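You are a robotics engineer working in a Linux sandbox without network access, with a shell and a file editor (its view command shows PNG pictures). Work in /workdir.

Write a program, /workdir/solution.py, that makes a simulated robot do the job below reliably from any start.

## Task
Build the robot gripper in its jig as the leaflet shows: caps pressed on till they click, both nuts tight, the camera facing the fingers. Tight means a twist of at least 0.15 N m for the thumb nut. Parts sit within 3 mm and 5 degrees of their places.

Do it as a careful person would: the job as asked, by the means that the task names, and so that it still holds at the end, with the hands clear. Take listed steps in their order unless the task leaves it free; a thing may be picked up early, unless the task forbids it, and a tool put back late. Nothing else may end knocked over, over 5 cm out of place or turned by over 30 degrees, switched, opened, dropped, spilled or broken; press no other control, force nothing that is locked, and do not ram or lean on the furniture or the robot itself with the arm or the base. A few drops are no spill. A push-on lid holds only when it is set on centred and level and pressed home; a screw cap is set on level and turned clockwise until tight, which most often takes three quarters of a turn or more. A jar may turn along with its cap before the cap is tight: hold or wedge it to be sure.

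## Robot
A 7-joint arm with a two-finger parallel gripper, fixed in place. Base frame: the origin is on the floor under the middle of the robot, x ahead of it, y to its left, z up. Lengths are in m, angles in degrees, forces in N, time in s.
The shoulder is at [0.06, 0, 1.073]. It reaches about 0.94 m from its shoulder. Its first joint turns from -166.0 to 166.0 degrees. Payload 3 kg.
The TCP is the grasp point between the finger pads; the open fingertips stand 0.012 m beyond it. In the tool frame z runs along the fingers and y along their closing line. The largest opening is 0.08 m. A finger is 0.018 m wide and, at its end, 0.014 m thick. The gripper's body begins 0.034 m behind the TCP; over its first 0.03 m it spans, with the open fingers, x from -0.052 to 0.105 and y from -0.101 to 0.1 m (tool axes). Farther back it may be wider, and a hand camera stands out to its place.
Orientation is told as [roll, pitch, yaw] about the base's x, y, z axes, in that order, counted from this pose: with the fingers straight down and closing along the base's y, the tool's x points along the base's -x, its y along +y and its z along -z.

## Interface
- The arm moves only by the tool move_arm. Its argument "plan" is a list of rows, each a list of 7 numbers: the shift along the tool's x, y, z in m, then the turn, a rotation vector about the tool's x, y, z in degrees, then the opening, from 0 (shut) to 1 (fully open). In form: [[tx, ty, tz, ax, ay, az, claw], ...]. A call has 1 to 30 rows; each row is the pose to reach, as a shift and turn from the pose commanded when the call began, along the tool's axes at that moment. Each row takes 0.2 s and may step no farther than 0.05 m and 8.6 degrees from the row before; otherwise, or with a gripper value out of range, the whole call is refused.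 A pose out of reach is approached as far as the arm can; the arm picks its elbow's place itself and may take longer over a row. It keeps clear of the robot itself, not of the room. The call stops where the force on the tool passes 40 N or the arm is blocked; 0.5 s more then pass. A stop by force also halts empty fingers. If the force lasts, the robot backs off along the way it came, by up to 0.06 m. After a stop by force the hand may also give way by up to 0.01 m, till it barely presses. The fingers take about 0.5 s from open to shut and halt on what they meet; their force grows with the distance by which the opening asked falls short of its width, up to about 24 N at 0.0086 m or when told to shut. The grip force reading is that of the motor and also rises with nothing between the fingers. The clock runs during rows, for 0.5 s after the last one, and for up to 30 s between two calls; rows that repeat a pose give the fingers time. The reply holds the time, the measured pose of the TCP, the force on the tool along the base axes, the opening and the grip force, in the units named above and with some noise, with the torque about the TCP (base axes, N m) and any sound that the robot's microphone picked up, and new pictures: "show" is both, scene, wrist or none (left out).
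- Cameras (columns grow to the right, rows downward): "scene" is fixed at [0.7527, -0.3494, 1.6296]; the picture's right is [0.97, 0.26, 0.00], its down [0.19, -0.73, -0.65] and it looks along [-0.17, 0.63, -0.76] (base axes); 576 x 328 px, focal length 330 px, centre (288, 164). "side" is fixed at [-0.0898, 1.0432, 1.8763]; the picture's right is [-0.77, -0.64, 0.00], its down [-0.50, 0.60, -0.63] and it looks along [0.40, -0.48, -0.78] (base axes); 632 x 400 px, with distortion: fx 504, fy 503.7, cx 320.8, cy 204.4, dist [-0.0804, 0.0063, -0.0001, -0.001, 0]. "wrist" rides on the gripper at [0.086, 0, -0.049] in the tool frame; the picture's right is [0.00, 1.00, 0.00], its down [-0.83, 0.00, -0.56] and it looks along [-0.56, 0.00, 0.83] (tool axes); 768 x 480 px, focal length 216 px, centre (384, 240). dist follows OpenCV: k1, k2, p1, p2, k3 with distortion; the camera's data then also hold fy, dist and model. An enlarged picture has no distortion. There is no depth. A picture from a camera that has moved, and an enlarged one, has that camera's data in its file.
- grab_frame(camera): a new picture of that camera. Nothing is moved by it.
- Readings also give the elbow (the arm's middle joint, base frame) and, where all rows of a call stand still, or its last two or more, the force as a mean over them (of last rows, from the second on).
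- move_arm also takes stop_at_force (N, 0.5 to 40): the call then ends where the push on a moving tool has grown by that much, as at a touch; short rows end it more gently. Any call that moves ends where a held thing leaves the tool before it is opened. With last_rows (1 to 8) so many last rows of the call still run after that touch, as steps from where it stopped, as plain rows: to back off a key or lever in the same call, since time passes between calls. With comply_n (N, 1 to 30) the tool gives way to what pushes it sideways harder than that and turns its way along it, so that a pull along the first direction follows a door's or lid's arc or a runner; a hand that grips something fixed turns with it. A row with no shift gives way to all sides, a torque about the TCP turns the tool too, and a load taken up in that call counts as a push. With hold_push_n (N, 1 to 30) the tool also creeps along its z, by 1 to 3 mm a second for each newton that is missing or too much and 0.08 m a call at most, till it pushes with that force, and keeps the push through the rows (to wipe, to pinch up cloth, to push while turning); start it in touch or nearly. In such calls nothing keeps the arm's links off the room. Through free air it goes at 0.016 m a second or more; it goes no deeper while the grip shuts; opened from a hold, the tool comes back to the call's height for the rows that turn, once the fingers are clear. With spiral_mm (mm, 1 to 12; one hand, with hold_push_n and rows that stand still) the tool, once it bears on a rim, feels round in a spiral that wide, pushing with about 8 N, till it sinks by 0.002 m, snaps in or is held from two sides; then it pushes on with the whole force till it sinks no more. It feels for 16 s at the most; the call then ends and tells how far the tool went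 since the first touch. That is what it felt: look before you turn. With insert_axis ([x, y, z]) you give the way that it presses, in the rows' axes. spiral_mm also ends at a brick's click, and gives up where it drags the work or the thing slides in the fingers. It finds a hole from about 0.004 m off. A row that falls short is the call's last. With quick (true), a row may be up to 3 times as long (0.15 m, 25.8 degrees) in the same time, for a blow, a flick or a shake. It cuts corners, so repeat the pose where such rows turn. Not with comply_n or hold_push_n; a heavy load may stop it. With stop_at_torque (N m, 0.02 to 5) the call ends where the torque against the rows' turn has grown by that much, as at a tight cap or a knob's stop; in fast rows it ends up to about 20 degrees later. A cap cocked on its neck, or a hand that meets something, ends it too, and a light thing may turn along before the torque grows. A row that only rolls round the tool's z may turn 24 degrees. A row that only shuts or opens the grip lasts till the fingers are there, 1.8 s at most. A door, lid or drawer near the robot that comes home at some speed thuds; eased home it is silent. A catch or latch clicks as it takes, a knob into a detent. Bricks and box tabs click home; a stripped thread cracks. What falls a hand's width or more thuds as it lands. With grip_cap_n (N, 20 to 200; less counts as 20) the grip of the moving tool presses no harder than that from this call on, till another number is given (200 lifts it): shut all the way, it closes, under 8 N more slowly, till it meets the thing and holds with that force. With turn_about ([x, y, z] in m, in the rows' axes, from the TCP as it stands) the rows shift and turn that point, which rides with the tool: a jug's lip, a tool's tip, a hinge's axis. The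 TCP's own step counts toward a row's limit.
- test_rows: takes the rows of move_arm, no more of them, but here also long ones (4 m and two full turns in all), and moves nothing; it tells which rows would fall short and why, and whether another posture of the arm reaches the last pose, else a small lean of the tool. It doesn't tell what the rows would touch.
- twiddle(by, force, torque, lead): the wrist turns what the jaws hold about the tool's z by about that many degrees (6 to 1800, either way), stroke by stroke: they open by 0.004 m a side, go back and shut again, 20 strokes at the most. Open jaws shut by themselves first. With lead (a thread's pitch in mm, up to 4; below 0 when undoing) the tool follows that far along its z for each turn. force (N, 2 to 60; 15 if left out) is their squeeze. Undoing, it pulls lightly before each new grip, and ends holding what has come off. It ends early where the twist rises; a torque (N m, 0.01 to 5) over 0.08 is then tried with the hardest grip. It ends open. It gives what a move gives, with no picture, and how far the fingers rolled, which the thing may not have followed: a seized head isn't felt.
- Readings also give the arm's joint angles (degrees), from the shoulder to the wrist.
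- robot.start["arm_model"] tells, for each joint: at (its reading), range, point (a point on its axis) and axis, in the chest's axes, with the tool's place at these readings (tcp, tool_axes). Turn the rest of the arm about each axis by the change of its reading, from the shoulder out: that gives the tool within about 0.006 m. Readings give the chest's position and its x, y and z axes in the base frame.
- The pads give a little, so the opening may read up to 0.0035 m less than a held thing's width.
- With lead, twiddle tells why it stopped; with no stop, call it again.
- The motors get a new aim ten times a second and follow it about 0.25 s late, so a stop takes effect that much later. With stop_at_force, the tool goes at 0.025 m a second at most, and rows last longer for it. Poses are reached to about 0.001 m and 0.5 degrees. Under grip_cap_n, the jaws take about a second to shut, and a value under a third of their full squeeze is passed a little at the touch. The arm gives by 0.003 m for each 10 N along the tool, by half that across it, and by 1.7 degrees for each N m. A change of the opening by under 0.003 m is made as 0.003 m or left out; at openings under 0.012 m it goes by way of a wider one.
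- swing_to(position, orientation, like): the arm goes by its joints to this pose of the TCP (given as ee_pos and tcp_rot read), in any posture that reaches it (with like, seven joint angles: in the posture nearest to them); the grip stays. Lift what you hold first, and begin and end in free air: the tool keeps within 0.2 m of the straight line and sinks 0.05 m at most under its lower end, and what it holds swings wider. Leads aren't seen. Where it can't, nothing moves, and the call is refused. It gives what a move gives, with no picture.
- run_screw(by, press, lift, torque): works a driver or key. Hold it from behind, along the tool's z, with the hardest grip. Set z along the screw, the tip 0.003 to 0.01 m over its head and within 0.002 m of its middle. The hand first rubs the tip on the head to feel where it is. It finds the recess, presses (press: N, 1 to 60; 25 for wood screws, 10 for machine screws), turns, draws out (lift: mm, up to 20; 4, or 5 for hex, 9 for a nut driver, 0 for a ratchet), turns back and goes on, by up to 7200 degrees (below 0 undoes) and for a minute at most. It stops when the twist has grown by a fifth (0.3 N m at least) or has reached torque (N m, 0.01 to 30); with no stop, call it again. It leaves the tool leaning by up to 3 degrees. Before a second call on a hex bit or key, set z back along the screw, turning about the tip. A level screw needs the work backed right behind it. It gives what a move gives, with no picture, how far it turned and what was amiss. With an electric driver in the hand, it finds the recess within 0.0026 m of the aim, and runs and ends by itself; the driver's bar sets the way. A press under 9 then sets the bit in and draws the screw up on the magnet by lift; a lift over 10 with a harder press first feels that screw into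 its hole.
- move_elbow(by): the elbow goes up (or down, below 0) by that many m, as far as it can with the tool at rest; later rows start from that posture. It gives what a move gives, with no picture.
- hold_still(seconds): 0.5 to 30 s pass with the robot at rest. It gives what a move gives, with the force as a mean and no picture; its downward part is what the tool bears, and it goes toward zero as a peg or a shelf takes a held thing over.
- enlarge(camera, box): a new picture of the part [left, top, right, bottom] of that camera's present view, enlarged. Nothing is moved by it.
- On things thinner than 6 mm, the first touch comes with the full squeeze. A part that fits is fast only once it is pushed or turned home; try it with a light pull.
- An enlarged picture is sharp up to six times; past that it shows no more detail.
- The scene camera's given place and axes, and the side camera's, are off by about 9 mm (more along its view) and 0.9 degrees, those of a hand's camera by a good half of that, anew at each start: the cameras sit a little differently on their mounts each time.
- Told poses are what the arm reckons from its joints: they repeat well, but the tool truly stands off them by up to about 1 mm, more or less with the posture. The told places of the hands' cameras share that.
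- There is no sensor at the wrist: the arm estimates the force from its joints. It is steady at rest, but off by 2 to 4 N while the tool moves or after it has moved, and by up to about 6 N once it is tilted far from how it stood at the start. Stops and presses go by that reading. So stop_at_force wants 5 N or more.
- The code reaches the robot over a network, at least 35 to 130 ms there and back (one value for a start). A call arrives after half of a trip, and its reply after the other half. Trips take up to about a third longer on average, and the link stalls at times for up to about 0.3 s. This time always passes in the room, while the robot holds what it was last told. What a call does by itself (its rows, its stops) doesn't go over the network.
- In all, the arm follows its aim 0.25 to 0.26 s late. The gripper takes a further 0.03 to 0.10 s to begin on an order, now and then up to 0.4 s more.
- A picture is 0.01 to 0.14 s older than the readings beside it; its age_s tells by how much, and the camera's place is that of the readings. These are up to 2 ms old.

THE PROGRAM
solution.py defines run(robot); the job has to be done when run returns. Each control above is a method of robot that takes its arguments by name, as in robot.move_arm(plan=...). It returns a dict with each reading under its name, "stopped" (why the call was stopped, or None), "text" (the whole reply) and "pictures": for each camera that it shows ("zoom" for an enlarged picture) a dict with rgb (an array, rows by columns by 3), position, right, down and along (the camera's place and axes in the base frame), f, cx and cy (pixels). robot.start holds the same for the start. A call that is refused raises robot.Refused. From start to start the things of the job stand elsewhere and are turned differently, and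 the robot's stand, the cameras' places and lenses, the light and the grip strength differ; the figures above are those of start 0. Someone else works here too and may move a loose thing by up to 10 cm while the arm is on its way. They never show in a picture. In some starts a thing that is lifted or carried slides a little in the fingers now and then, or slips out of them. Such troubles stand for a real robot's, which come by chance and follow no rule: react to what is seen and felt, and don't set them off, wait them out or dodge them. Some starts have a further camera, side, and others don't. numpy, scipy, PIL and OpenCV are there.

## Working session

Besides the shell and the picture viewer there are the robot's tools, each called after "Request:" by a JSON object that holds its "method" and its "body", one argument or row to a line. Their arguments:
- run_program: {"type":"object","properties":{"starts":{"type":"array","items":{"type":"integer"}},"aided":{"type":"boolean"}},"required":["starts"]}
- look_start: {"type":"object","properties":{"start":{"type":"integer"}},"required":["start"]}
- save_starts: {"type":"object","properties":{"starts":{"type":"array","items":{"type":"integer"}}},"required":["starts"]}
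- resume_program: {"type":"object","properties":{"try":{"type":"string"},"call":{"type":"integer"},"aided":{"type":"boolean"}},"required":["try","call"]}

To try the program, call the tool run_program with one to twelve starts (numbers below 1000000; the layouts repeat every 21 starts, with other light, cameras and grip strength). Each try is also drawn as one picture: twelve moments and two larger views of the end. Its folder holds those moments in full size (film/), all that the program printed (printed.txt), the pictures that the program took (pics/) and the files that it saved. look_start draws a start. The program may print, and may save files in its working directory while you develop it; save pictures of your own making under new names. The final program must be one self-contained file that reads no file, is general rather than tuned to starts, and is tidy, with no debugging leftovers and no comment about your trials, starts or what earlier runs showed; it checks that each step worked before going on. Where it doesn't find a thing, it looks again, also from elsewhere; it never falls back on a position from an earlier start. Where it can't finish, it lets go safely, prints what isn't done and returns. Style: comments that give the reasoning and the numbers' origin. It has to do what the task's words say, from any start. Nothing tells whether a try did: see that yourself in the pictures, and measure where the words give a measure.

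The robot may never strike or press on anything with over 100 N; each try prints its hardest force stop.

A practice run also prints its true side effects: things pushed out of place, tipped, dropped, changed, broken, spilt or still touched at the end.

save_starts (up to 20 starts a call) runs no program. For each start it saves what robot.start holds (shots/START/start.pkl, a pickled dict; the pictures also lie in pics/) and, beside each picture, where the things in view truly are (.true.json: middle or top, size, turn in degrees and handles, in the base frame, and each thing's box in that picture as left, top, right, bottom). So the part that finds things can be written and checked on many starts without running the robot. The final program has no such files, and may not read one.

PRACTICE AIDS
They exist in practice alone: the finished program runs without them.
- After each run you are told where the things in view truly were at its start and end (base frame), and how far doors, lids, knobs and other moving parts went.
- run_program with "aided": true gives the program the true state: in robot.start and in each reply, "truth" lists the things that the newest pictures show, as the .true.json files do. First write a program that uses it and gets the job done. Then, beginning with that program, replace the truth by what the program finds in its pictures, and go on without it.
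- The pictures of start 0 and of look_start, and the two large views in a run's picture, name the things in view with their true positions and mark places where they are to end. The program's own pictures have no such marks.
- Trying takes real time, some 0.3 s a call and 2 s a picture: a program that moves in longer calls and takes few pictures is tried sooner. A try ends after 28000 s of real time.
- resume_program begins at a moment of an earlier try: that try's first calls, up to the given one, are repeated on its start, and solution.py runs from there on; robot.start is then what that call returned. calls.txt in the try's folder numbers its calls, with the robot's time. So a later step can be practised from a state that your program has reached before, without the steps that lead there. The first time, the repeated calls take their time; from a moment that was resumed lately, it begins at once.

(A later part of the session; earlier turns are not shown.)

```bash
cd /workdir && wc -l src/*.py && cat src/40_arm.py
```

```text
    12 src/00_head.py
   201 src/10_geom.py
   150 src/20_shapes.py
   153 src/30_fit.py
   121 src/40_arm.py
    60 src/50_find.py
   305 src/55_parts.py
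   116 src/57_kinds.py
   136 src/60_plan.py
   213 src/65_grasp.py
   265 src/70_bench.py
   184 src/80_job.py
   202 src/85_build.py
  2118 total
# ---------------------------------------------------------------- the arm and its camera

DOWN = np.diag([-1.0, 1, -1, 1])             # fingers straight down, the camera on the -x side
SHOULDER = np.array([60.0, 0, 1073])
TIP = 11.8                                   # from the TCP to the fingertips, found by touching the table
TOUCH = 6                                    # N; the force reading wanders by up to 4 N on the move


def tool_pose(x, y, z, yaw, pitch=0.0):
    """With a positive pitch the camera's side of the hand is raised."""
    return pose(x, y, z, yaw) @ twist([0, 0, 0, 0, pitch, 0]) @ DOWN


def azimuth(point):
    return math.degrees(math.atan2(point[1] - SHOULDER[1], point[0] - SHOULDER[0]))


def unpack(T):
    """A tool pose as place, lean (a level rotation vector) and yaw counted from the way out from the shoulder.

    The last joint has its dead sector near -135 degrees, so the yaw runs from there and no blend crosses it.
    """
    lean = lean_of(T @ DOWN)
    yaw = yaw_of(twist([0, 0, 0, *-lean]) @ T @ DOWN) - azimuth(T[:3, 3])
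    return np.r_[T[:3, 3], lean[:2], wrap(yaw - 45) + 45]


def pack(v):
    return twist([*v[:5], 0]) @ pose(yaw=v[5] + azimuth(v)) @ DOWN


def between(A, B, step=44.0, turn=7.5, via=()):
    """Poses from A to B, at most `step` mm and about `turn` degrees apart, over the points `via` of the ground plan."""
    a, b = unpack(A), unpack(B)
    plan = np.array([a[:2], *via, b[:2]])
    along = np.r_[0, np.cumsum(np.linalg.norm(np.diff(plan, axis=0), axis=1) + 1e-6)]
    angle = np.linalg.norm(b[3:5] - a[3:5]) + abs(b[5] + azimuth(b) - a[5] - azimuth(a))
    n = max(1, math.ceil(math.hypot(along[-1], b[2] - a[2]) / step), math.ceil(angle / turn))
    path = np.linspace(a, b, n + 1)
    path[:, :2] = np.transpose([np.interp(np.linspace(0, along[-1], n + 1), along, axis) for axis in plan.T])
    return [pack(v) for v in path[1:]]


def told_pose(data):
    T = np.eye(4)
    u, _, vt = np.linalg.svd(np.stack([data["right"], data["down"], data["along"]], 1))
    T[:3, :3], T[:3, 3] = u @ vt, 1000 * np.asarray(data["position"])
    return T


class Arm:
    """Moves the tool to poses in the base frame and takes pictures with the hand's camera."""

    def __init__(self, robot):
        self.robot, self.clicked = robot, False
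        self.read(robot.start)
        self.opening = min(self.width, 80.0)
        self.lens = robot.start["pictures"]["wrist"]
        self.told_mount = inv(self.T) @ told_pose(self.lens)
        self.mount = self.told_mount

    def read(self, reply):
        self.T = np.eye(4)
        self.T[:3, :3] = Rotation.from_euler("xyz", reply["tcp_rot"], degrees=True).as_matrix() @ DOWN[:3, :3]
        self.T[:3, 3] = 1000 * np.asarray(reply["ee_pos"])
        self.width, self.last_joint = 1000 * reply["width"], reply["joint angles"][6]
        self.stopped = reply.get("stopped") or ""
        self.clicked |= any(sound in str(reply.get("heard")) for sound in ("snap", "click"))

    def follow(self, poses, **options):
        """Goes through these poses. False if the arm was stopped or fell short.

        Rows count from the measured pose, which takes out the arm's standing error.
        """
        poses = list(poses)
        while poses:
            rows, last = [], self.T
            while poses and len(rows) < 22:              # 22 rows turn by less than half a turn
                step = untwist(inv(last) @ poses[0])
                pieces = math.ceil(max(np.linalg.norm(step[:3]) / 47, np.linalg.norm(step[3:]) / 8))   # a row's limits
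                last = last @ twist(step / pieces) if pieces > 1 else poses.pop(0)
                row = untwist(inv(self.T) @ last)
                rows.append([float(v) for v in (*(row[:3] / 1000), *row[3:], self.opening / 80)])
            self.read(self.robot.move_arm(plan=rows, **options))
            miss = untwist(inv(self.T) @ last)
            if self.stopped or np.linalg.norm(miss[:3]) > 10 or np.linalg.norm(miss[3:]) > 5:
                return False
        return True

    def go(self, T, step=44.0):
        """A plain move through free air. The last pose is repeated so that the arm is at rest for a picture."""
        return self.follow(between(self.T, T, step) + [T, T])

    def feel(self, T, step, force):
        """A slow move, `step` mm a row, that ends at a push of this many N. False if it did."""
        return self.follow(between(self.T, T, step, step) + [T], stop_at_force=force)

    def grip(self, opening):
        self.opening = float(np.clip(opening, 0, 80))
        self.follow([self.T])

    def screw(self, by, **options):
        """Turns a nut, whose thread has a pitch of 0.8 mm, with the hardest grip. How far the fingers rolled."""
        reply = self.robot.twiddle(by=by, force=60, lead=math.copysign(0.8, by), **options)
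        self.read(reply)
        self.opening = self.width
        return reply.get("fingers rolled", 0)

    def look(self, points=None):
        """A picture that is enlarged as far as it can be with all these points in it."""
        whole = Picture(self.lens, self.T, self.mount, self.width)
        low, high = np.zeros(2), whole.size
        if points is not None:
            uv = np.clip(whole.project(points), low, high)
            low, high = uv.min(0), uv.max(0)
        half = whole.size / 2 * np.clip(((high - low) / whole.size).max(), 1 / 6, 1)    # sharp up to six times
        middle = np.clip((low + high) / 2, half, whole.size - half)
        reply = self.robot.enlarge(camera="wrist", box=[float(v) for v in (*(middle - half), *(middle + half))])
        return Picture(reply["pictures"]["zoom"], self.T, self.mount, self.width)
```

```bash
cd /workdir && cat src/70_bench.py
```

```text
# ---------------------------------------------------------------- knowing the bench

TABLE = 735.0                                # a first guess; the calibration measures it
SURE = 0.55                                  # a sighting that scores less may be a shadow or another part
FOUND = 0.62                                 # a close fit has a support of 0.7 or more if right, about 0.4 if wrong
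Loose = collections.namedtuple("Loose", "score kind T")      # a part seen from close by scores 1


class GiveUp(Exception):
    """The job can't be taken any further."""


def overlap(a, b):
    """Do two sightings claim the same piece of the table?"""
    plans = [cv2.convexHull(apply(part.T, part.kind.shape.corners)[:, :2].astype(np.float32)) for part in (a, b)]
    return cv2.intersectConvexConvex(*plans)[0] > 0.25 * min(cv2.contourArea(plan) for plan in plans)


def around(point, radius):
    return level(rect(-radius, radius, -radius, radius), 0) + point


def overhead(place, yaw, pitch=8.0, lean=0.0):
    """A tool pose at this place and yaw, or as near as the arm's reach allows; it may lean outward by up to `lean`."""
    out = azimuth(place)
    T = tool_pose(*place, out + np.clip(wrap(yaw - out - 45) + 45, -90, 180), pitch)
    turn = np.clip(overreach(T) / 3, 0, lean) * heading(out - 90)        # each degree gains about 3 mm
    return drawn_in(about(place, twist([0, 0, 0, *turn, 0])) @ T)


def middle_of(part):
    return apply(part.T, part.kind.middle)


class Bench:
    """What stands where, and the looking that keeps this up to date."""

    def __init__(self, arm):
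        self.arm, self.jig, self.fixtures, self.loose, self.built = arm, None, [], [], []

    def things(self, without=None, least=0.0, steps=None):
        """(shape, pose) of everything known, with the gripper built as far as it is, or as far as `steps`."""
        return ([(JIG, self.jig)] + self.fixtures
                + [(step.kind.shape, self.jig @ step.seat) for step in (self.built if steps is None else steps)]
                + [(part.kind.shape, part.T) for part in self.loose if part is not without and part.score >= least])

    def needed(self):
        return list(dict.fromkeys(step.kind for step in STEPS if step not in self.built))

    def lacks(self, kind):
        """Are fewer parts of this kind known for sure than are still to be fitted?"""
        return (sum(part.kind is kind and part.score > SURE for part in self.loose)
                < sum(step.kind is kind and step not in self.built for step in STEPS))

    def stands(self, part):
        return tilt_of(part.T) < 3 and abs(part.T[2, 3] - self.jig[2, 3]) < 2.5

    def forget(self, *parts):
        self.loose = [other for other in self.loose if not any(other is part for part in parts)]

    def place(self, kind, T):
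        """Notes a part whose pose is known for sure, in place of whatever was guessed to be there."""
        part = Loose(1.0, kind, T)
        self.forget(*(other for other in self.loose
                      if overlap(other, part) and (other.kind is kind or other.score < 1)))
        self.loose.append(part)
        return part

    def travel(self, T, opening=None, load=None):
        """Takes the tool over everything known to T, or to as low above it as is safe. False if it was stopped.

        load: points of the held part in the tool's axes. On the move the arm strays by up to half a row's length,
        so it leaves close quarters slowly, and its further rows are no longer than its clearance.
        """
        arm, relief = self.arm, Relief(self.jig, self.things(), 8)
        widths = round(arm.width), round(arm.width if opening is None else opening)
        points = hand_points(min(widths), max(widths), 0.0)
        points = points if load is None else np.r_[points, load]
        start, end = (shifted(U, z=max(relief.arm_rise(U, points) + 12, 0)) for U in (arm.T, T))
        if load is not None:
            via = relief.route(start[:3, 3], end[:3, 3], min(np.linalg.norm(load[:, :2], axis=1).max(), 50))
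            return arm.follow(between(arm.T, start, 6) + way(relief, start, end, points, 17, via))
        if start[2, 3] > arm.T[2, 3] + 5 and not arm.follow(between(arm.T, start, 6)):
            return False
        arm.opening = arm.opening if opening is None else opening
        return arm.follow(way(relief, start, end, points, 40))

    def set_up(self):
        """Finds the jig, and uses it to find out how the hand's camera really sits."""
        arm = self.arm
        arm.go(shifted(arm.T, z=max(0.0, TABLE + 300 - arm.T[2, 3])))
        scene = told_pose(arm.robot.start["pictures"]["scene"])      # that camera looks at the place of work
        aim = scene[:3, 3] + scene[:3, 2] * (TABLE - scene[2, 3]) / scene[2, 2]
        radius = np.clip(np.linalg.norm(aim[:2] - SHOULDER[:2]) - 20, 400, 700)
        for turn in (0, -15, 15, 45, 80, 5, -45, -80):
            way_out = azimuth(aim) + turn
            arm.go(tool_pose(*(SHOULDER[:2] + radius * heading(way_out)), TABLE + 300, way_out, 8))
            arm.grip(30)
            close = arm.look(apply(arm.T, box(-14, 14, -36, 36, -12, 16)))
            arm.mount = find_jaws(close, arm.told_mount)
            arm.grip(80)
            jig = find_jig(arm.look(), TABLE)
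            if jig is not None and self.calibrate(pose(*jig[:2, 3], TABLE, yaw_of(jig)), close):
                return
        raise GiveUp("the jig wasn't found")

    def calibrate(self, jig, close):
        arm, views, middle = self.arm, [], apply(jig, (0, 20, 135))
        for yaw in azimuth(middle) + np.array([-80, 5, 90, 170]):
            arm.go(tool_pose(*(middle[:2] + 10 * heading(yaw)), middle[2], yaw))
            views.append(arm.look(apply(jig, JIG.corners)))
        arm.go(shifted(arm.T, z=165))
        mount, jig, support = calibrate(arm.mount, jig, views, close)
        if support > 0.6:
            arm.mount, self.jig = mount, jig
        return self.jig is not None

    def find_fixtures(self):
        """The leaflet, the poster, the spool and the stand: the hand must miss them, and their colours mislead."""
        arm, pictures, missing = self.arm, [], list(FIXTURES)
        for stands in ((200, -200), (380, 0, -380)):
            for x in stands:
                arm.go(overhead(apply(self.jig, (x, 0, 330)), yaw_of(self.jig) + 90, -25))
                pictures.append(arm.look())
            for fixture in list(missing):
                shape, near, swing = fixture
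                T = find_fixture(pictures, shape, self.jig @ pose(*near), swing)
                if T is not None:
                    self.fixtures.append((shape, T))
                    missing.remove(fixture)
            if not missing:
                break

    def survey(self, turn=0.0, spot=None):
        """Pictures from above: one of what is round a spot, or else eight of the whole bench."""
        if spot is not None:
            foot = np.r_[spot[:2], self.jig[2, 3]]
            self.travel(overhead(foot + (0, 0, 240), azimuth(foot) + 30 + turn), 80)
            yield self.arm.look(around(foot, 170))
            return
        for x in (-420, -140, 140, 420):
            self.travel(overhead(apply(self.jig, (x, 35, 340)), yaw_of(self.jig) + 90 + turn), 80)
            for near, far in ((-205, 70), (-10, 265)):
                yield self.arm.look(apply(self.jig, level(rect(x - 190, x + 190, near, far), 0)))

    def review(self, picture):
        """Brings the list of the parts that stand on the table up to date with what a picture shows."""
        def in_view(part):
            points = apply(inv(picture.camera) @ part.T, part.kind.shape.points[::8])
            hidden = [shape.hides(inv(T)[:3, 3], apply(inv(T), points), 0)
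                      for shape, T in picture.blockers(self.things(part))]
            return picture.inside(picture.pixels(points), 4).all() and np.any(hidden, axis=0).mean() < 0.2

        def rated(score, kind, T):           # a part that is still where it was keeps its better score
            there = [part.score for part in due if part.kind is kind and np.abs(part.T - T).max() < 4
                     and abs(wrap(yaw_of(part.T) - yaw_of(T), kind.period or 1)) < 8]
            return Loose(max([score] + there) if score > 0.25 else score, kind, T)

        due = [part for part in self.loose if self.stands(part) and in_view(part)]
        self.forget(*due)
        for least in (SURE, 0.3):            # the sure ones first: they may hide others, or be taken for them
            found = [rated(*found) for found in find_parts(picture, self.jig, self.things(), self.needed())]
            for part in sorted(found, key=lambda part: -part.score):
                if part.score > least and not any(overlap(part, other) for other in self.loose):
                    self.loose.append(part)

    def refit(self, part, picture, guesses):
        """A loose part as its edges in a close picture place it; None, and it is forgotten, if they don't."""
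        self.forget(part)
        kind, view, fits = part.kind, inv(picture.camera), []
        blockers = picture.blockers(self.things())
        spread = [2, 2, 0.6, 0, 0, 4 * bool(kind.period)] if self.stands(part) else [2, 2, 0.7, 1.5, 1.5, 3]
        for T in guesses:
            middle = apply(T, kind.middle)
            fit = Fit([(picture, kind.shape, lambda x: view @ about(middle, twist(x)) @ T, blockers)], spread,
                      (3, 2, 1.2, 0.7, 0.45))
            fits.append((fit.share, fit.support, about(middle, twist(fit.x)) @ T))
        _, support, T = max(fits, key=lambda fit: fit[0])
        return self.place(kind, T) if support > FOUND else None

    def confirm(self, part):
        """A loose part as it lies now, seen from close by: someone may have moved it. None if it isn't found."""
        kind, middle = part.kind, middle_of(part)
        picture = self.arm.look(np.r_[around(middle, 50), apply(part.T, kind.shape.corners)])
        self.review(picture)
        rivals = [other for other in self.loose if overlap(other, part) and (other.kind is kind or other.score < SURE)]
        self.forget(*rivals)
        guesses = [part.T] + [other.T for other in rivals if other.kind is kind and other is not part]
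        if self.stands(part):
            guesses += [T @ pose(yaw=yaw) for T in guesses for yaw in kind.twins]
        found = self.refit(part, picture, guesses)
        if not found:                        # what the picture made of it may be a part that has been knocked over
            self.forget(*(other for other in self.loose if other.kind is kind and other.score < SURE))
        return found

    def inspect(self, kind, point, guesses=(), least=SURE):
        """A part that lies any way up near this point, from three close pictures; None if there is none."""
        pictures, known = [], self.things(least=least)
        relief = Relief(self.jig, known)
        top = point + (0, 0, relief.rise(pose(*point), skin(-40, 40, -40, 40, 0, 4)) + kind.shape.corners[:, 2].max())
        for turn in (-65, 45, 155):          # the part may lie on top of anything there
            self.travel(overhead(np.maximum(point + (0, 0, 85), top + (0, 0, 35)), azimuth(point) + turn, 0, 20), 80)
            pictures.append(self.arm.look(around(point, kind.radius + 25)))
        support, T = find_pose(pictures, relief, known, kind, point, guesses)
        if support < (FOUND if guesses or kind.period else 0.78):        # a small round shape fits many things a little
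            return None
        if kind is PAD and T[2, 2] < 0:      # a pad is the same both ways up
            T = T @ about((0, 0, 10), twist([0, 0, 0, 180, 0, 0]))
        return self.place(kind, T)

    def search(self, kind, spot=None):
        """Finds a part that has fallen or been moved; None if it isn't found.

        It looks round a spot and over the whole bench, from three sides; the last time also at what was taken for
        other parts.
        """
        duds = []
        for (turn, least), area in itertools.product(((0, SURE), (75, SURE), (-75, 1.0)),
                                                     [None] if spot is None else [spot, None]):
            known = self.things(least=least)
            relief, tried = Relief(self.jig, known), []
            leads = [(doubt + (0 if spot is None else min(np.linalg.norm((point - spot)[:2]) / 150, 1.5))
                      + sum(np.linalg.norm(point - dud) < 20 for dud in duds), point)
                     for picture in self.survey(turn, area)
                     for doubt, point in find_leads(picture, relief, known, kind)]
            for _, point in sorted(leads, key=lambda lead: lead[0]):
                if len(tried) < 2 and all(np.linalg.norm(point - other) > 25 for other in tried):
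                    tried.append(point)
                    part = self.inspect(kind, point, least=least)
                    if part:
                        return part
            duds += tried
        return None

    def measure(self, picture, others):
        """The poses of the jig (None) and the built parts as the arm must reckon them from where it now stands.

        The arm errs by up to 1 mm with its posture, and each part has some 0.5 mm of play in its seat.
        """
        view, focus = inv(picture.camera), apply(self.jig, (0, 0, 50))
        things = {None: (JIG, self.jig), **{step: (step.kind.shape, self.jig @ step.seat) for step in self.built}}

        def placed(step, x):
            T = about(focus, twist(x[:6])) @ things[step][1]
            k = 6 + 3 * self.built.index(step) if step else 0
            return T @ pose(x[k], x[k + 1], 0, x[k + 2]) if step else T

        sights = [(picture, things[step][0], lambda x, step=step: view @ placed(step, x),
                   picture.blockers([thing for key, thing in things.items() if key is not step] + others))
                  for step in things]
        play = [value for step in self.built for value in (0.7, 0.7, 1.5 * bool(step.kind.period))]
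        fit = Fit(sights, [0.8, 0.8, 0.6, 0.1, 0.1, 0.2] + play, (3.5, 2.5, 1.8, 1.2, 0.7, 0.45))
        return {step: placed(step, fit.x) for step in things}


def seat_among(step, seen):
    """A step's seat, given where its hosts were seen."""
    ends = [apply(seen[host] @ (inv(host.seat) if host else np.eye(4)) @ step.seat, point)
            for point, host in step.hosts]
    nominal = seen[None] @ step.seat
    (x, y, _), (dx, dy, _) = apply(inv(nominal), ends[0]), nominal[:3, :3].T @ (ends[1] - ends[0])
    due = step.hosts[1][0]
    return nominal @ pose(x, y, 0, math.degrees(math.atan2(dy, dx) - math.atan2(due[1], due[0])))
```

```bash
cd /workdir && cat src/60_plan.py src/80_job.py
```

```text
# ---------------------------------------------------------------- planning holds and ways

# The forearm's end, in the tool's axes if the shoulder lies toward x: its joint is 88 mm off the tool's axis, and
# its housing is some 110 mm thick and stands out by 130 mm to the side.
FOREARM = np.concatenate([level(ring(0, 0, r, 120, -96)[:65], z)
                          for r, z in ((110, -157), (155, -157), (185, -207), (155, -257))])


class Relief:
    """The height of whatever stands on the bench, grown sideways by margin, in cells of half a millimetre."""

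    def __init__(self, jig, things, margin=0.0):
        self.jig, self.to_cells = jig, np.diag([2.0, 2, 1, 1]) @ pose(*(100 - BENCH.min(0))) @ inv(jig)
        self.heights = np.zeros((2 * (np.ptp(BENCH, axis=0) + 200)).astype(int)[::-1], np.float32)
        self.heights[:max(0, round(2 * (95 - margin)))] = -200          # before the table's edge there is air
        solids = [apply(self.to_cells @ T, solid) for shape, T in things for solid in shape.solids]
        for solid in sorted(solids, key=lambda solid: solid[:, 2].max()):
            outline, top = cv2.convexHull((16 * solid[:, :2]).astype(np.int32)), float(solid[:, 2].max())
            cv2.fillConvexPoly(self.heights, outline, top, shift=4)
            if margin:
                cv2.polylines(self.heights, [outline], True, top, round(4 * margin), shift=4)

    def depths(self, T, points):
        """How deep each of these points, at pose T, is under the relief."""
        cells = apply(self.to_cells @ T, points)
        index = np.clip(np.rint(cells[..., :2]).astype(int), 0, np.array(self.heights.shape[::-1]) - 1)
        return self.heights[index[..., 1], index[..., 0]] - cells[..., 2]

    def rise(self, T, points):
        """How far these points, at pose T, have to be raised to be clear of everything (below 0: they are)."""
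        return float(self.depths(T, points).max())

    def arm_rise(self, T, points):
        """The same for points of the hand, together with the forearm, which comes low when the hand leans."""
        if tilt_of(T @ DOWN) < 15:
            return self.rise(T, points)
        x, y, _ = apply(inv(T), SHOULDER)
        return max(self.rise(T, points), self.rise(T @ pose(yaw=math.degrees(math.atan2(y, x))), FOREARM))

    def route(self, start, end, radius):
        """Points of the ground plan over which a load of this radius can be carried low.

        Should it slip, it then falls only a little way and on the open table, not into the jig or over the edge.
        """
        heights = np.maximum(self.heights[::20, ::20], 0)
        index = np.arange(heights.size).reshape(heights.shape)
        plan = 10.0 * np.argwhere(index >= 0)[:, ::-1] + BENCH.min(0) - 100
        spots = apply(self.jig, level(plan, 0))
        lift = np.maximum(swell(heights, radius / 10), swell(heights, 9) - 46)      # the body is 46 mm over the tips
        on_jig = ((plan > PLATE.min(0) - 20) & (plan < PLATE.max(0) + 20)).all(1)
        beyond = np.maximum(BENCH[0, 1] + 50 - plan[:, 1], np.linalg.norm(spots[:, :2] - SHOULDER[:2], axis=1) - 740)
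        cost = 1 + lift.ravel() / 15 + 6 * on_jig + np.maximum(beyond, 0) / 4
        a, b = (np.concatenate([part.ravel() for part in parts]) for parts in (
            (index[:-1], index[:, :-1], index[:-1, :-1], index[:-1, 1:]),
            (index[1:], index[:, 1:], index[1:, 1:], index[1:, :-1])))
        graph = coo_matrix(((cost[a] + cost[b]) * np.linalg.norm(plan[a] - plan[b], axis=1), (a, b)), (cost.size,) * 2)
        first, last = (np.linalg.norm(spots[:, :2] - point[:2], axis=1).argmin() for point in (start, end))
        onward, path = csgraph.dijkstra(graph, False, last, True)[1], [first]
        while path[-1] != last:
            path.append(onward[path[-1]])
        return [spots[path[k:k + 5], :2].mean(0) for k in range(len(path) - 4)]


def skin(x0, x1, y0, y1, z, spacing, filled=True):
    """Points on a level rectangle, or only on its rim."""
    axes = [np.linspace(a, b, math.ceil((b - a) / spacing) + 1) for a, b in ((x0, x1), (y0, y1))]
    grid = np.stack(np.meshgrid(*axes), -1).reshape(-1, 2)
    return level(grid if filled else grid[np.isin(grid[:, 0], (x0, x1)) | np.isin(grid[:, 1], (y0, y1))], z)


@functools.lru_cache(maxsize=256)
def hand_points(narrowest, widest, margin):
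    """Points of what the hand sweeps between two openings, in the tool's axes, grown sideways by margin.

    Felt against the jig's posts, a finger is 14.7 mm thick over its last 15 mm and then swells by 0.57 mm a mm.
    """
    points = []
    for height in (0, 3, 7, 11, 15, 18, 21, 24, 27, 30, 34, 38):
        half, thick = 8.8 + 0.04 * height + margin, 14.7 + 0.57 * max(height - 15, 0) + margin
        finger = skin(-half, half, narrowest / 2, widest / 2 + thick, TIP + 0.7 - height, 2.5, height == 0)
        points += [finger, finger * (1, -1, 1)]
    m = 2 + margin
    points += [skin(-22 - m, 22 + m, -102 - m, 102 + m, -32, 3.3),             # body
               skin(-33 - m, 33 + m, -104 - m, 104 + m, -43, 4, False),
               skin(-55 - m, 105 + m, -104 - m, 104 + m, -75, 12, False),
               skin(-52 - m, -20, -22 - m, 22 + m, -38, 4),                    # cable box
               skin(20, 68, -16 - m, 16 + m, -46, 4), skin(66 - m, 105 + m, -16 - m, 16 + m, -31, 4)]      # camera
    points += [level(ring(0, 0, 65 + m), z) for z in (-110, -150, -200)]       # wrist
    return np.concatenate(points)


def overreach(T):
    """By how much a pose lies beyond the arm's reach, with 10 mm kept in hand.

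    The arm's links span 0.719 m to the wrist, which is 0.207 m behind the TCP and 0.088 m to the side.
    """
    flange = T[:3, 3] - 207 * T[:3, 2] - SHOULDER
    along = flange @ T[:3, 2]
    return math.hypot(along, math.sqrt(max(flange @ flange - along ** 2, 0)) - 88) - 709


def in_reach(T):
    return overreach(T) < 0 and -98 < unpack(T)[5] < 188     # the last joint ends at about -105 and 195 degrees


def drawn_in(T):
    """The pose T, moved toward the shoulder if it is out of reach."""
    for _ in range(3):
        T = shifted(T, *-max(overreach(T), 0) * heading(azimuth(T[:3, 3])))
    return T


def way(relief, start, end, points, clearance, via=None):
    """Poses from start to end: straight up, across with this clearance under these points of the tool, and down.

    Over the points `via` it follows the relief closely; a straight way doesn't go down and up again.
    """
    path = [start] + between(start, end, clearance / 3, 2.5, via or ())
    if len(path) < 4:                        # hardly a move: the relief's own margin covers it
        return between(start, end, clearance / 2) + [end] * 2
    along = np.r_[0, np.cumsum([max(np.linalg.norm(b[:2, 3] - a[:2, 3]), 4) for a, b in zip(path, path[1:])])]
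    for _ in range(3):                       # what is drawn in to be within reach may then need another height
        need = np.array([T[2, 3] + relief.arm_rise(T, points) + clearance for T in path])
        need[[0, -1]] = np.maximum(need[[0, -1]], (start[2, 3], end[2, 3]))
        z = (need - np.maximum(np.abs(along[:, None] - along) - clearance, 0)).max(1)    # rises early, at 45 degrees
        if not via:
            z = np.minimum(np.maximum.accumulate(z), np.maximum.accumulate(z[::-1])[::-1])
        path = [shifted(T, z=height - T[2, 3]) for T, height in zip(path, z)]
        if max(map(overreach, path)) < 3:
            break
        path = [drawn_in(T) for T in path]
    up, down = between(start, path[0], clearance), between(path[-1], end, clearance / 2)
    # The arm follows a quarter of a second late; a repeated pose keeps it from cutting a corner.
    return up + path[::3] + path[-1:] * 2 + down + [end] * 2


# ---------------------------------------------------------------- handling the parts

class Lost(Exception):
    """The part has left the jaws."""


class Hand:
    """Takes up loose parts, carries them and sets them down, and knows how they sit in the jaws."""

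    def __init__(self, robot):
        self.arm = Arm(robot)
        self.bench = Bench(self.arm)
        self.kind = self.grasp = self.held = None        # what is in the jaws, by which grasp, its pose in the tool
        self.doubt, self._suited = 0.0, {}

    def suited(self, kind):
        """The grasps that suit the next seat for a part of this kind."""
        step = next(step for step in STEPS if step.kind is kind and step not in self.bench.built)
        if step not in self._suited:
            then = self.bench.things(least=np.inf, steps=STEPS[:STEPS.index(step)])
            self._suited[step] = suited_grasps(Relief(self.bench.jig, then), step)
        return self._suited[step]

    def choose(self, part, things=None):
        """A grasp that also suits the seat if there is one, else any that gets the part up; None if none does."""
        relief, kind = Relief(self.bench.jig, things or self.bench.things(part)), part.kind
        options = self.suited(kind) if not things and tilt_of(part.T) < 25 else []
        return (best_grasp(relief, kind, part.T, options, self.doubt)
                or best_grasp(relief, kind, part.T, grasps(kind, tuple(part.T[2, :3].round(2))), self.doubt))

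    def first_for(self, part):
        """The part to lay hands on in order to get at this one: itself, or one in the way. None if nothing helps."""
        bench = self.bench
        if self.choose(part):
            return part
        grasp, in_the_way = self.choose(part, bench.things(least=np.inf)), []
        if grasp:
            hand = hand_points(grasp.hold.width, grasp.opening, 2.5)
            in_the_way = [other for other in bench.loose if other is not part
                          and Relief(bench.jig, [(other.kind.shape, other.T)]).rise(part.T @ grasp.tool, hand) > 0]
        return (next((other for other in in_the_way if self.choose(other)), None)
                or next((other for other in [part] + in_the_way
                         if drag_plan(bench.jig, bench.things(other), other.kind, other.T)), None))

    def drag(self, part):
        """Draws a part that is too far off or too hemmed in to be grasped along the table, with a push of some 5 N."""
        arm, bench, kind, spot = self.arm, self.bench, part.kind, middle_of(part)
        tool, shift = drag_plan(bench.jig, bench.things(part), kind, part.T)
        bench.travel(shifted(tool, z=60), 50)
        seen = bench.confirm(part)
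        if seen and np.linalg.norm(middle_of(seen) - spot) < 5 and bench.travel(shifted(tool, z=10), 0):
            tool = shifted(tool, *(middle_of(seen) - spot)[:2])
            arm.feel(shifted(tool, z=6), 2, TOUCH)
            arm.feel(shifted(tool, z=-3), 1, TOUCH)
            start = shifted(arm.T, z=-1.5 if arm.stopped else 0)
            arm.follow([start] + between(start, shifted(start, *shift), 4), stop_at_force=15)
            spot = spot + (arm.T - start)[:3, 3]
            arm.feel(shifted(arm.T, z=15), 3, 15)
            bench.forget(seen)
        if bench.lacks(kind):
            bench.search(kind, spot)

    def pick(self, part):
        """True once the part is in the jaws. It is looked at from above, and again when they stand round it."""
        arm, bench, kind, spot = self.arm, self.bench, part.kind, middle_of(part)
        grasp = self.choose(part)
        if not grasp:
            self.drag(part)
            return False
        bench.travel(part.T @ grasp.tool @ pose(z=-75), grasp.opening)
        part = bench.confirm(part)
        for _ in range(3):
            grasp = part and self.choose(part)
            if not grasp:
                break
            target, corners = part.T @ grasp.tool, apply(part.T, kind.shape.corners)
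            back = part.T[:3, :3] @ grasp.back * (corners[:, 2].max() - target[2, 3] + TIP + 5)
            if not bench.travel(shifted(target, *back), grasp.opening):
                return False
            arm.feel(target, 3, TOUCH)
            part = bench.refit(part, arm.look(np.r_[corners, around(target[:3, 3], 16)]), [part.T])
            if part and self.close_on(part, grasp):
                return True
        if not part and bench.lacks(kind):
            bench.search(kind, spot)
        return False

    def close_on(self, part, grasp):
        """Shuts the jaws if they stand within 2 mm and 2.5 degrees of the grasp. True if they then hold its width."""
        arm, seen = self.arm, inv(self.arm.T) @ part.T
        off = apply(seen, grasp.hold.middle) - apply(inv(grasp.tool), grasp.hold.middle)
        if np.abs(off).max() > 2 or (seen @ grasp.tool)[1, 1] < math.cos(math.radians(2.5)):
            return False
        arm.grip(0)
        if abs(arm.width - grasp.hold.width + 0.5) > 3:
            arm.grip(grasp.opening)
            return False
        self.bench.forget(part)
        self.kind, self.grasp, self.held = part.kind, grasp, shifted(inv(grasp.tool), off[0], 0, off[2])
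        return True

    def still_held(self):
        if self.arm.width < self.grasp.hold.width - 6 or "left the tool" in self.arm.stopped:
            raise Lost

    def recover(self):
        """Looks for a part that has slipped out: it lies near where the hand has stopped."""
        arm, kind, spot = self.arm, self.kind, apply(self.arm.T @ self.held, self.kind.middle)
        self.kind = None
        arm.go(shifted(arm.T, z=80), 10)
        self.bench.search(kind, spot)

    def carry(self, T):
        """Takes the held part to the pose T. False if the arm didn't get there."""
        arm, goal = self.arm, T @ inv(self.held)
        arrived = self.bench.travel(goal, load=apply(self.held, self.kind.body))
        self.still_held()
        if arrived and arm.T[2, 3] > goal[2, 3] + 2:
            arm.feel(goal, 4, TOUCH)
            self.still_held()
        return arrived

    def look_at_held(self, *more):
        """Finds the part's pose in the jaws anew, for it may have slid or tipped. The picture, if it shows the part."""
        kind, view = self.kind, inv(self.arm.mount)
        picture = self.arm.look(np.concatenate([apply(self.arm.T @ self.held, kind.shape.corners), *more]))
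        pivot = apply(self.held, self.grasp.hold.middle)
        sights = [(picture, kind.shape, lambda x: view @ about(pivot, twist(x)) @ self.held, picture.blockers([]))]
        fit = Fit(sights, [0.5, 0.3, 0.4, 0.7, 1.0, 1.5 * bool(kind.period)])
        starts = [fit.x]
        if fit.support < 0.8:
            starts += [(x, 0, z, 0, tip, 0) for x in (-4, 0, 4) for z in (0, 3, 6, 9) for tip in range(-24, 25, 6)]
        slid = max((Fit(sights, [4, 0.4, 5, 1.5, 15, 2 * bool(kind.period)], start=start) for start in starts),
                   key=lambda fit: fit.merit)
        if slid.merit > 1.06 * fit.merit or np.abs(fit.x[[0, 2, 4]] / (0.8, 0.8, 1.5)).max() > 1:
            fit = slid
        if fit.support < 0.5:
            return None
        self.held = about(pivot, twist(fit.x)) @ self.held
        return picture

    def slid(self, held):
        """Is the part's pose in the jaws farther from this one than seeing and gripping can account for?"""
        change = np.abs(untwist(about(-np.asarray(self.grasp.hold.middle), inv(held) @ self.held)))
        return change[:3].max() > 2 or change[3:].max() > 4

    def put_down(self):
        """Sets the held part on a free spot, turned so that it can be taken anew by a grasp that suits its seat."""
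        arm, bench, kind = self.arm, self.bench, self.kind
        things = bench.things(steps=STEPS)
        for attempt in range(6):
            held = self.held
            plan = attempt < 5 and resting_place(bench.jig, things, kind, inv(held), self.grasp.hold.width,
                                                 apply(arm.T @ held, kind.middle), self.suited(kind))
            if not plan:
                raise GiveUp(f"there is no room to set down the {kind.name}")
            T, opening, drop = plan
            if not self.carry(shifted(T, z=16)):
                things.append((kind.shape, T))           # the arm was stopped on its way, so that spot counts as taken
                arm.go(shifted(arm.T, z=60), 10)
                continue
            self.look_at_held()
            if attempt > 1 or not self.slid(held):
                break
        arm.feel(shifted(T, z=drop or -1.0) @ inv(self.held), 1.5, TOUCH)
        self.still_held()
        self.let_go(opening, tip_over=tilt_of(T) > 20)
        if tilt_of(T) < 3:
            bench.place(kind, T)
        else:
            self.doubt += 0.5
            bench.search(kind, apply(T, kind.middle))

    def let_go(self, opening, tip_over=False):
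        """Opens the jaws and draws them back. tip_over: the upper finger of a rolled hand first pushes the part on."""
        arm = self.arm
        top = apply(arm.T @ self.held, self.kind.shape.corners)[:, 2].max()
        arm.grip(min(opening, self.grasp.opening))
        if tip_over:
            arm.feel(shifted(arm.T, *-30 * arm.T[2, 1] * arm.T[:2, 1]) @ pose(z=-4), 1.5, 15)
        arm.feel(arm.T @ pose(z=(top + TIP + 8 - arm.T[2, 3]) / arm.T[2, 2]), 4, 15)
        self.kind = None
```

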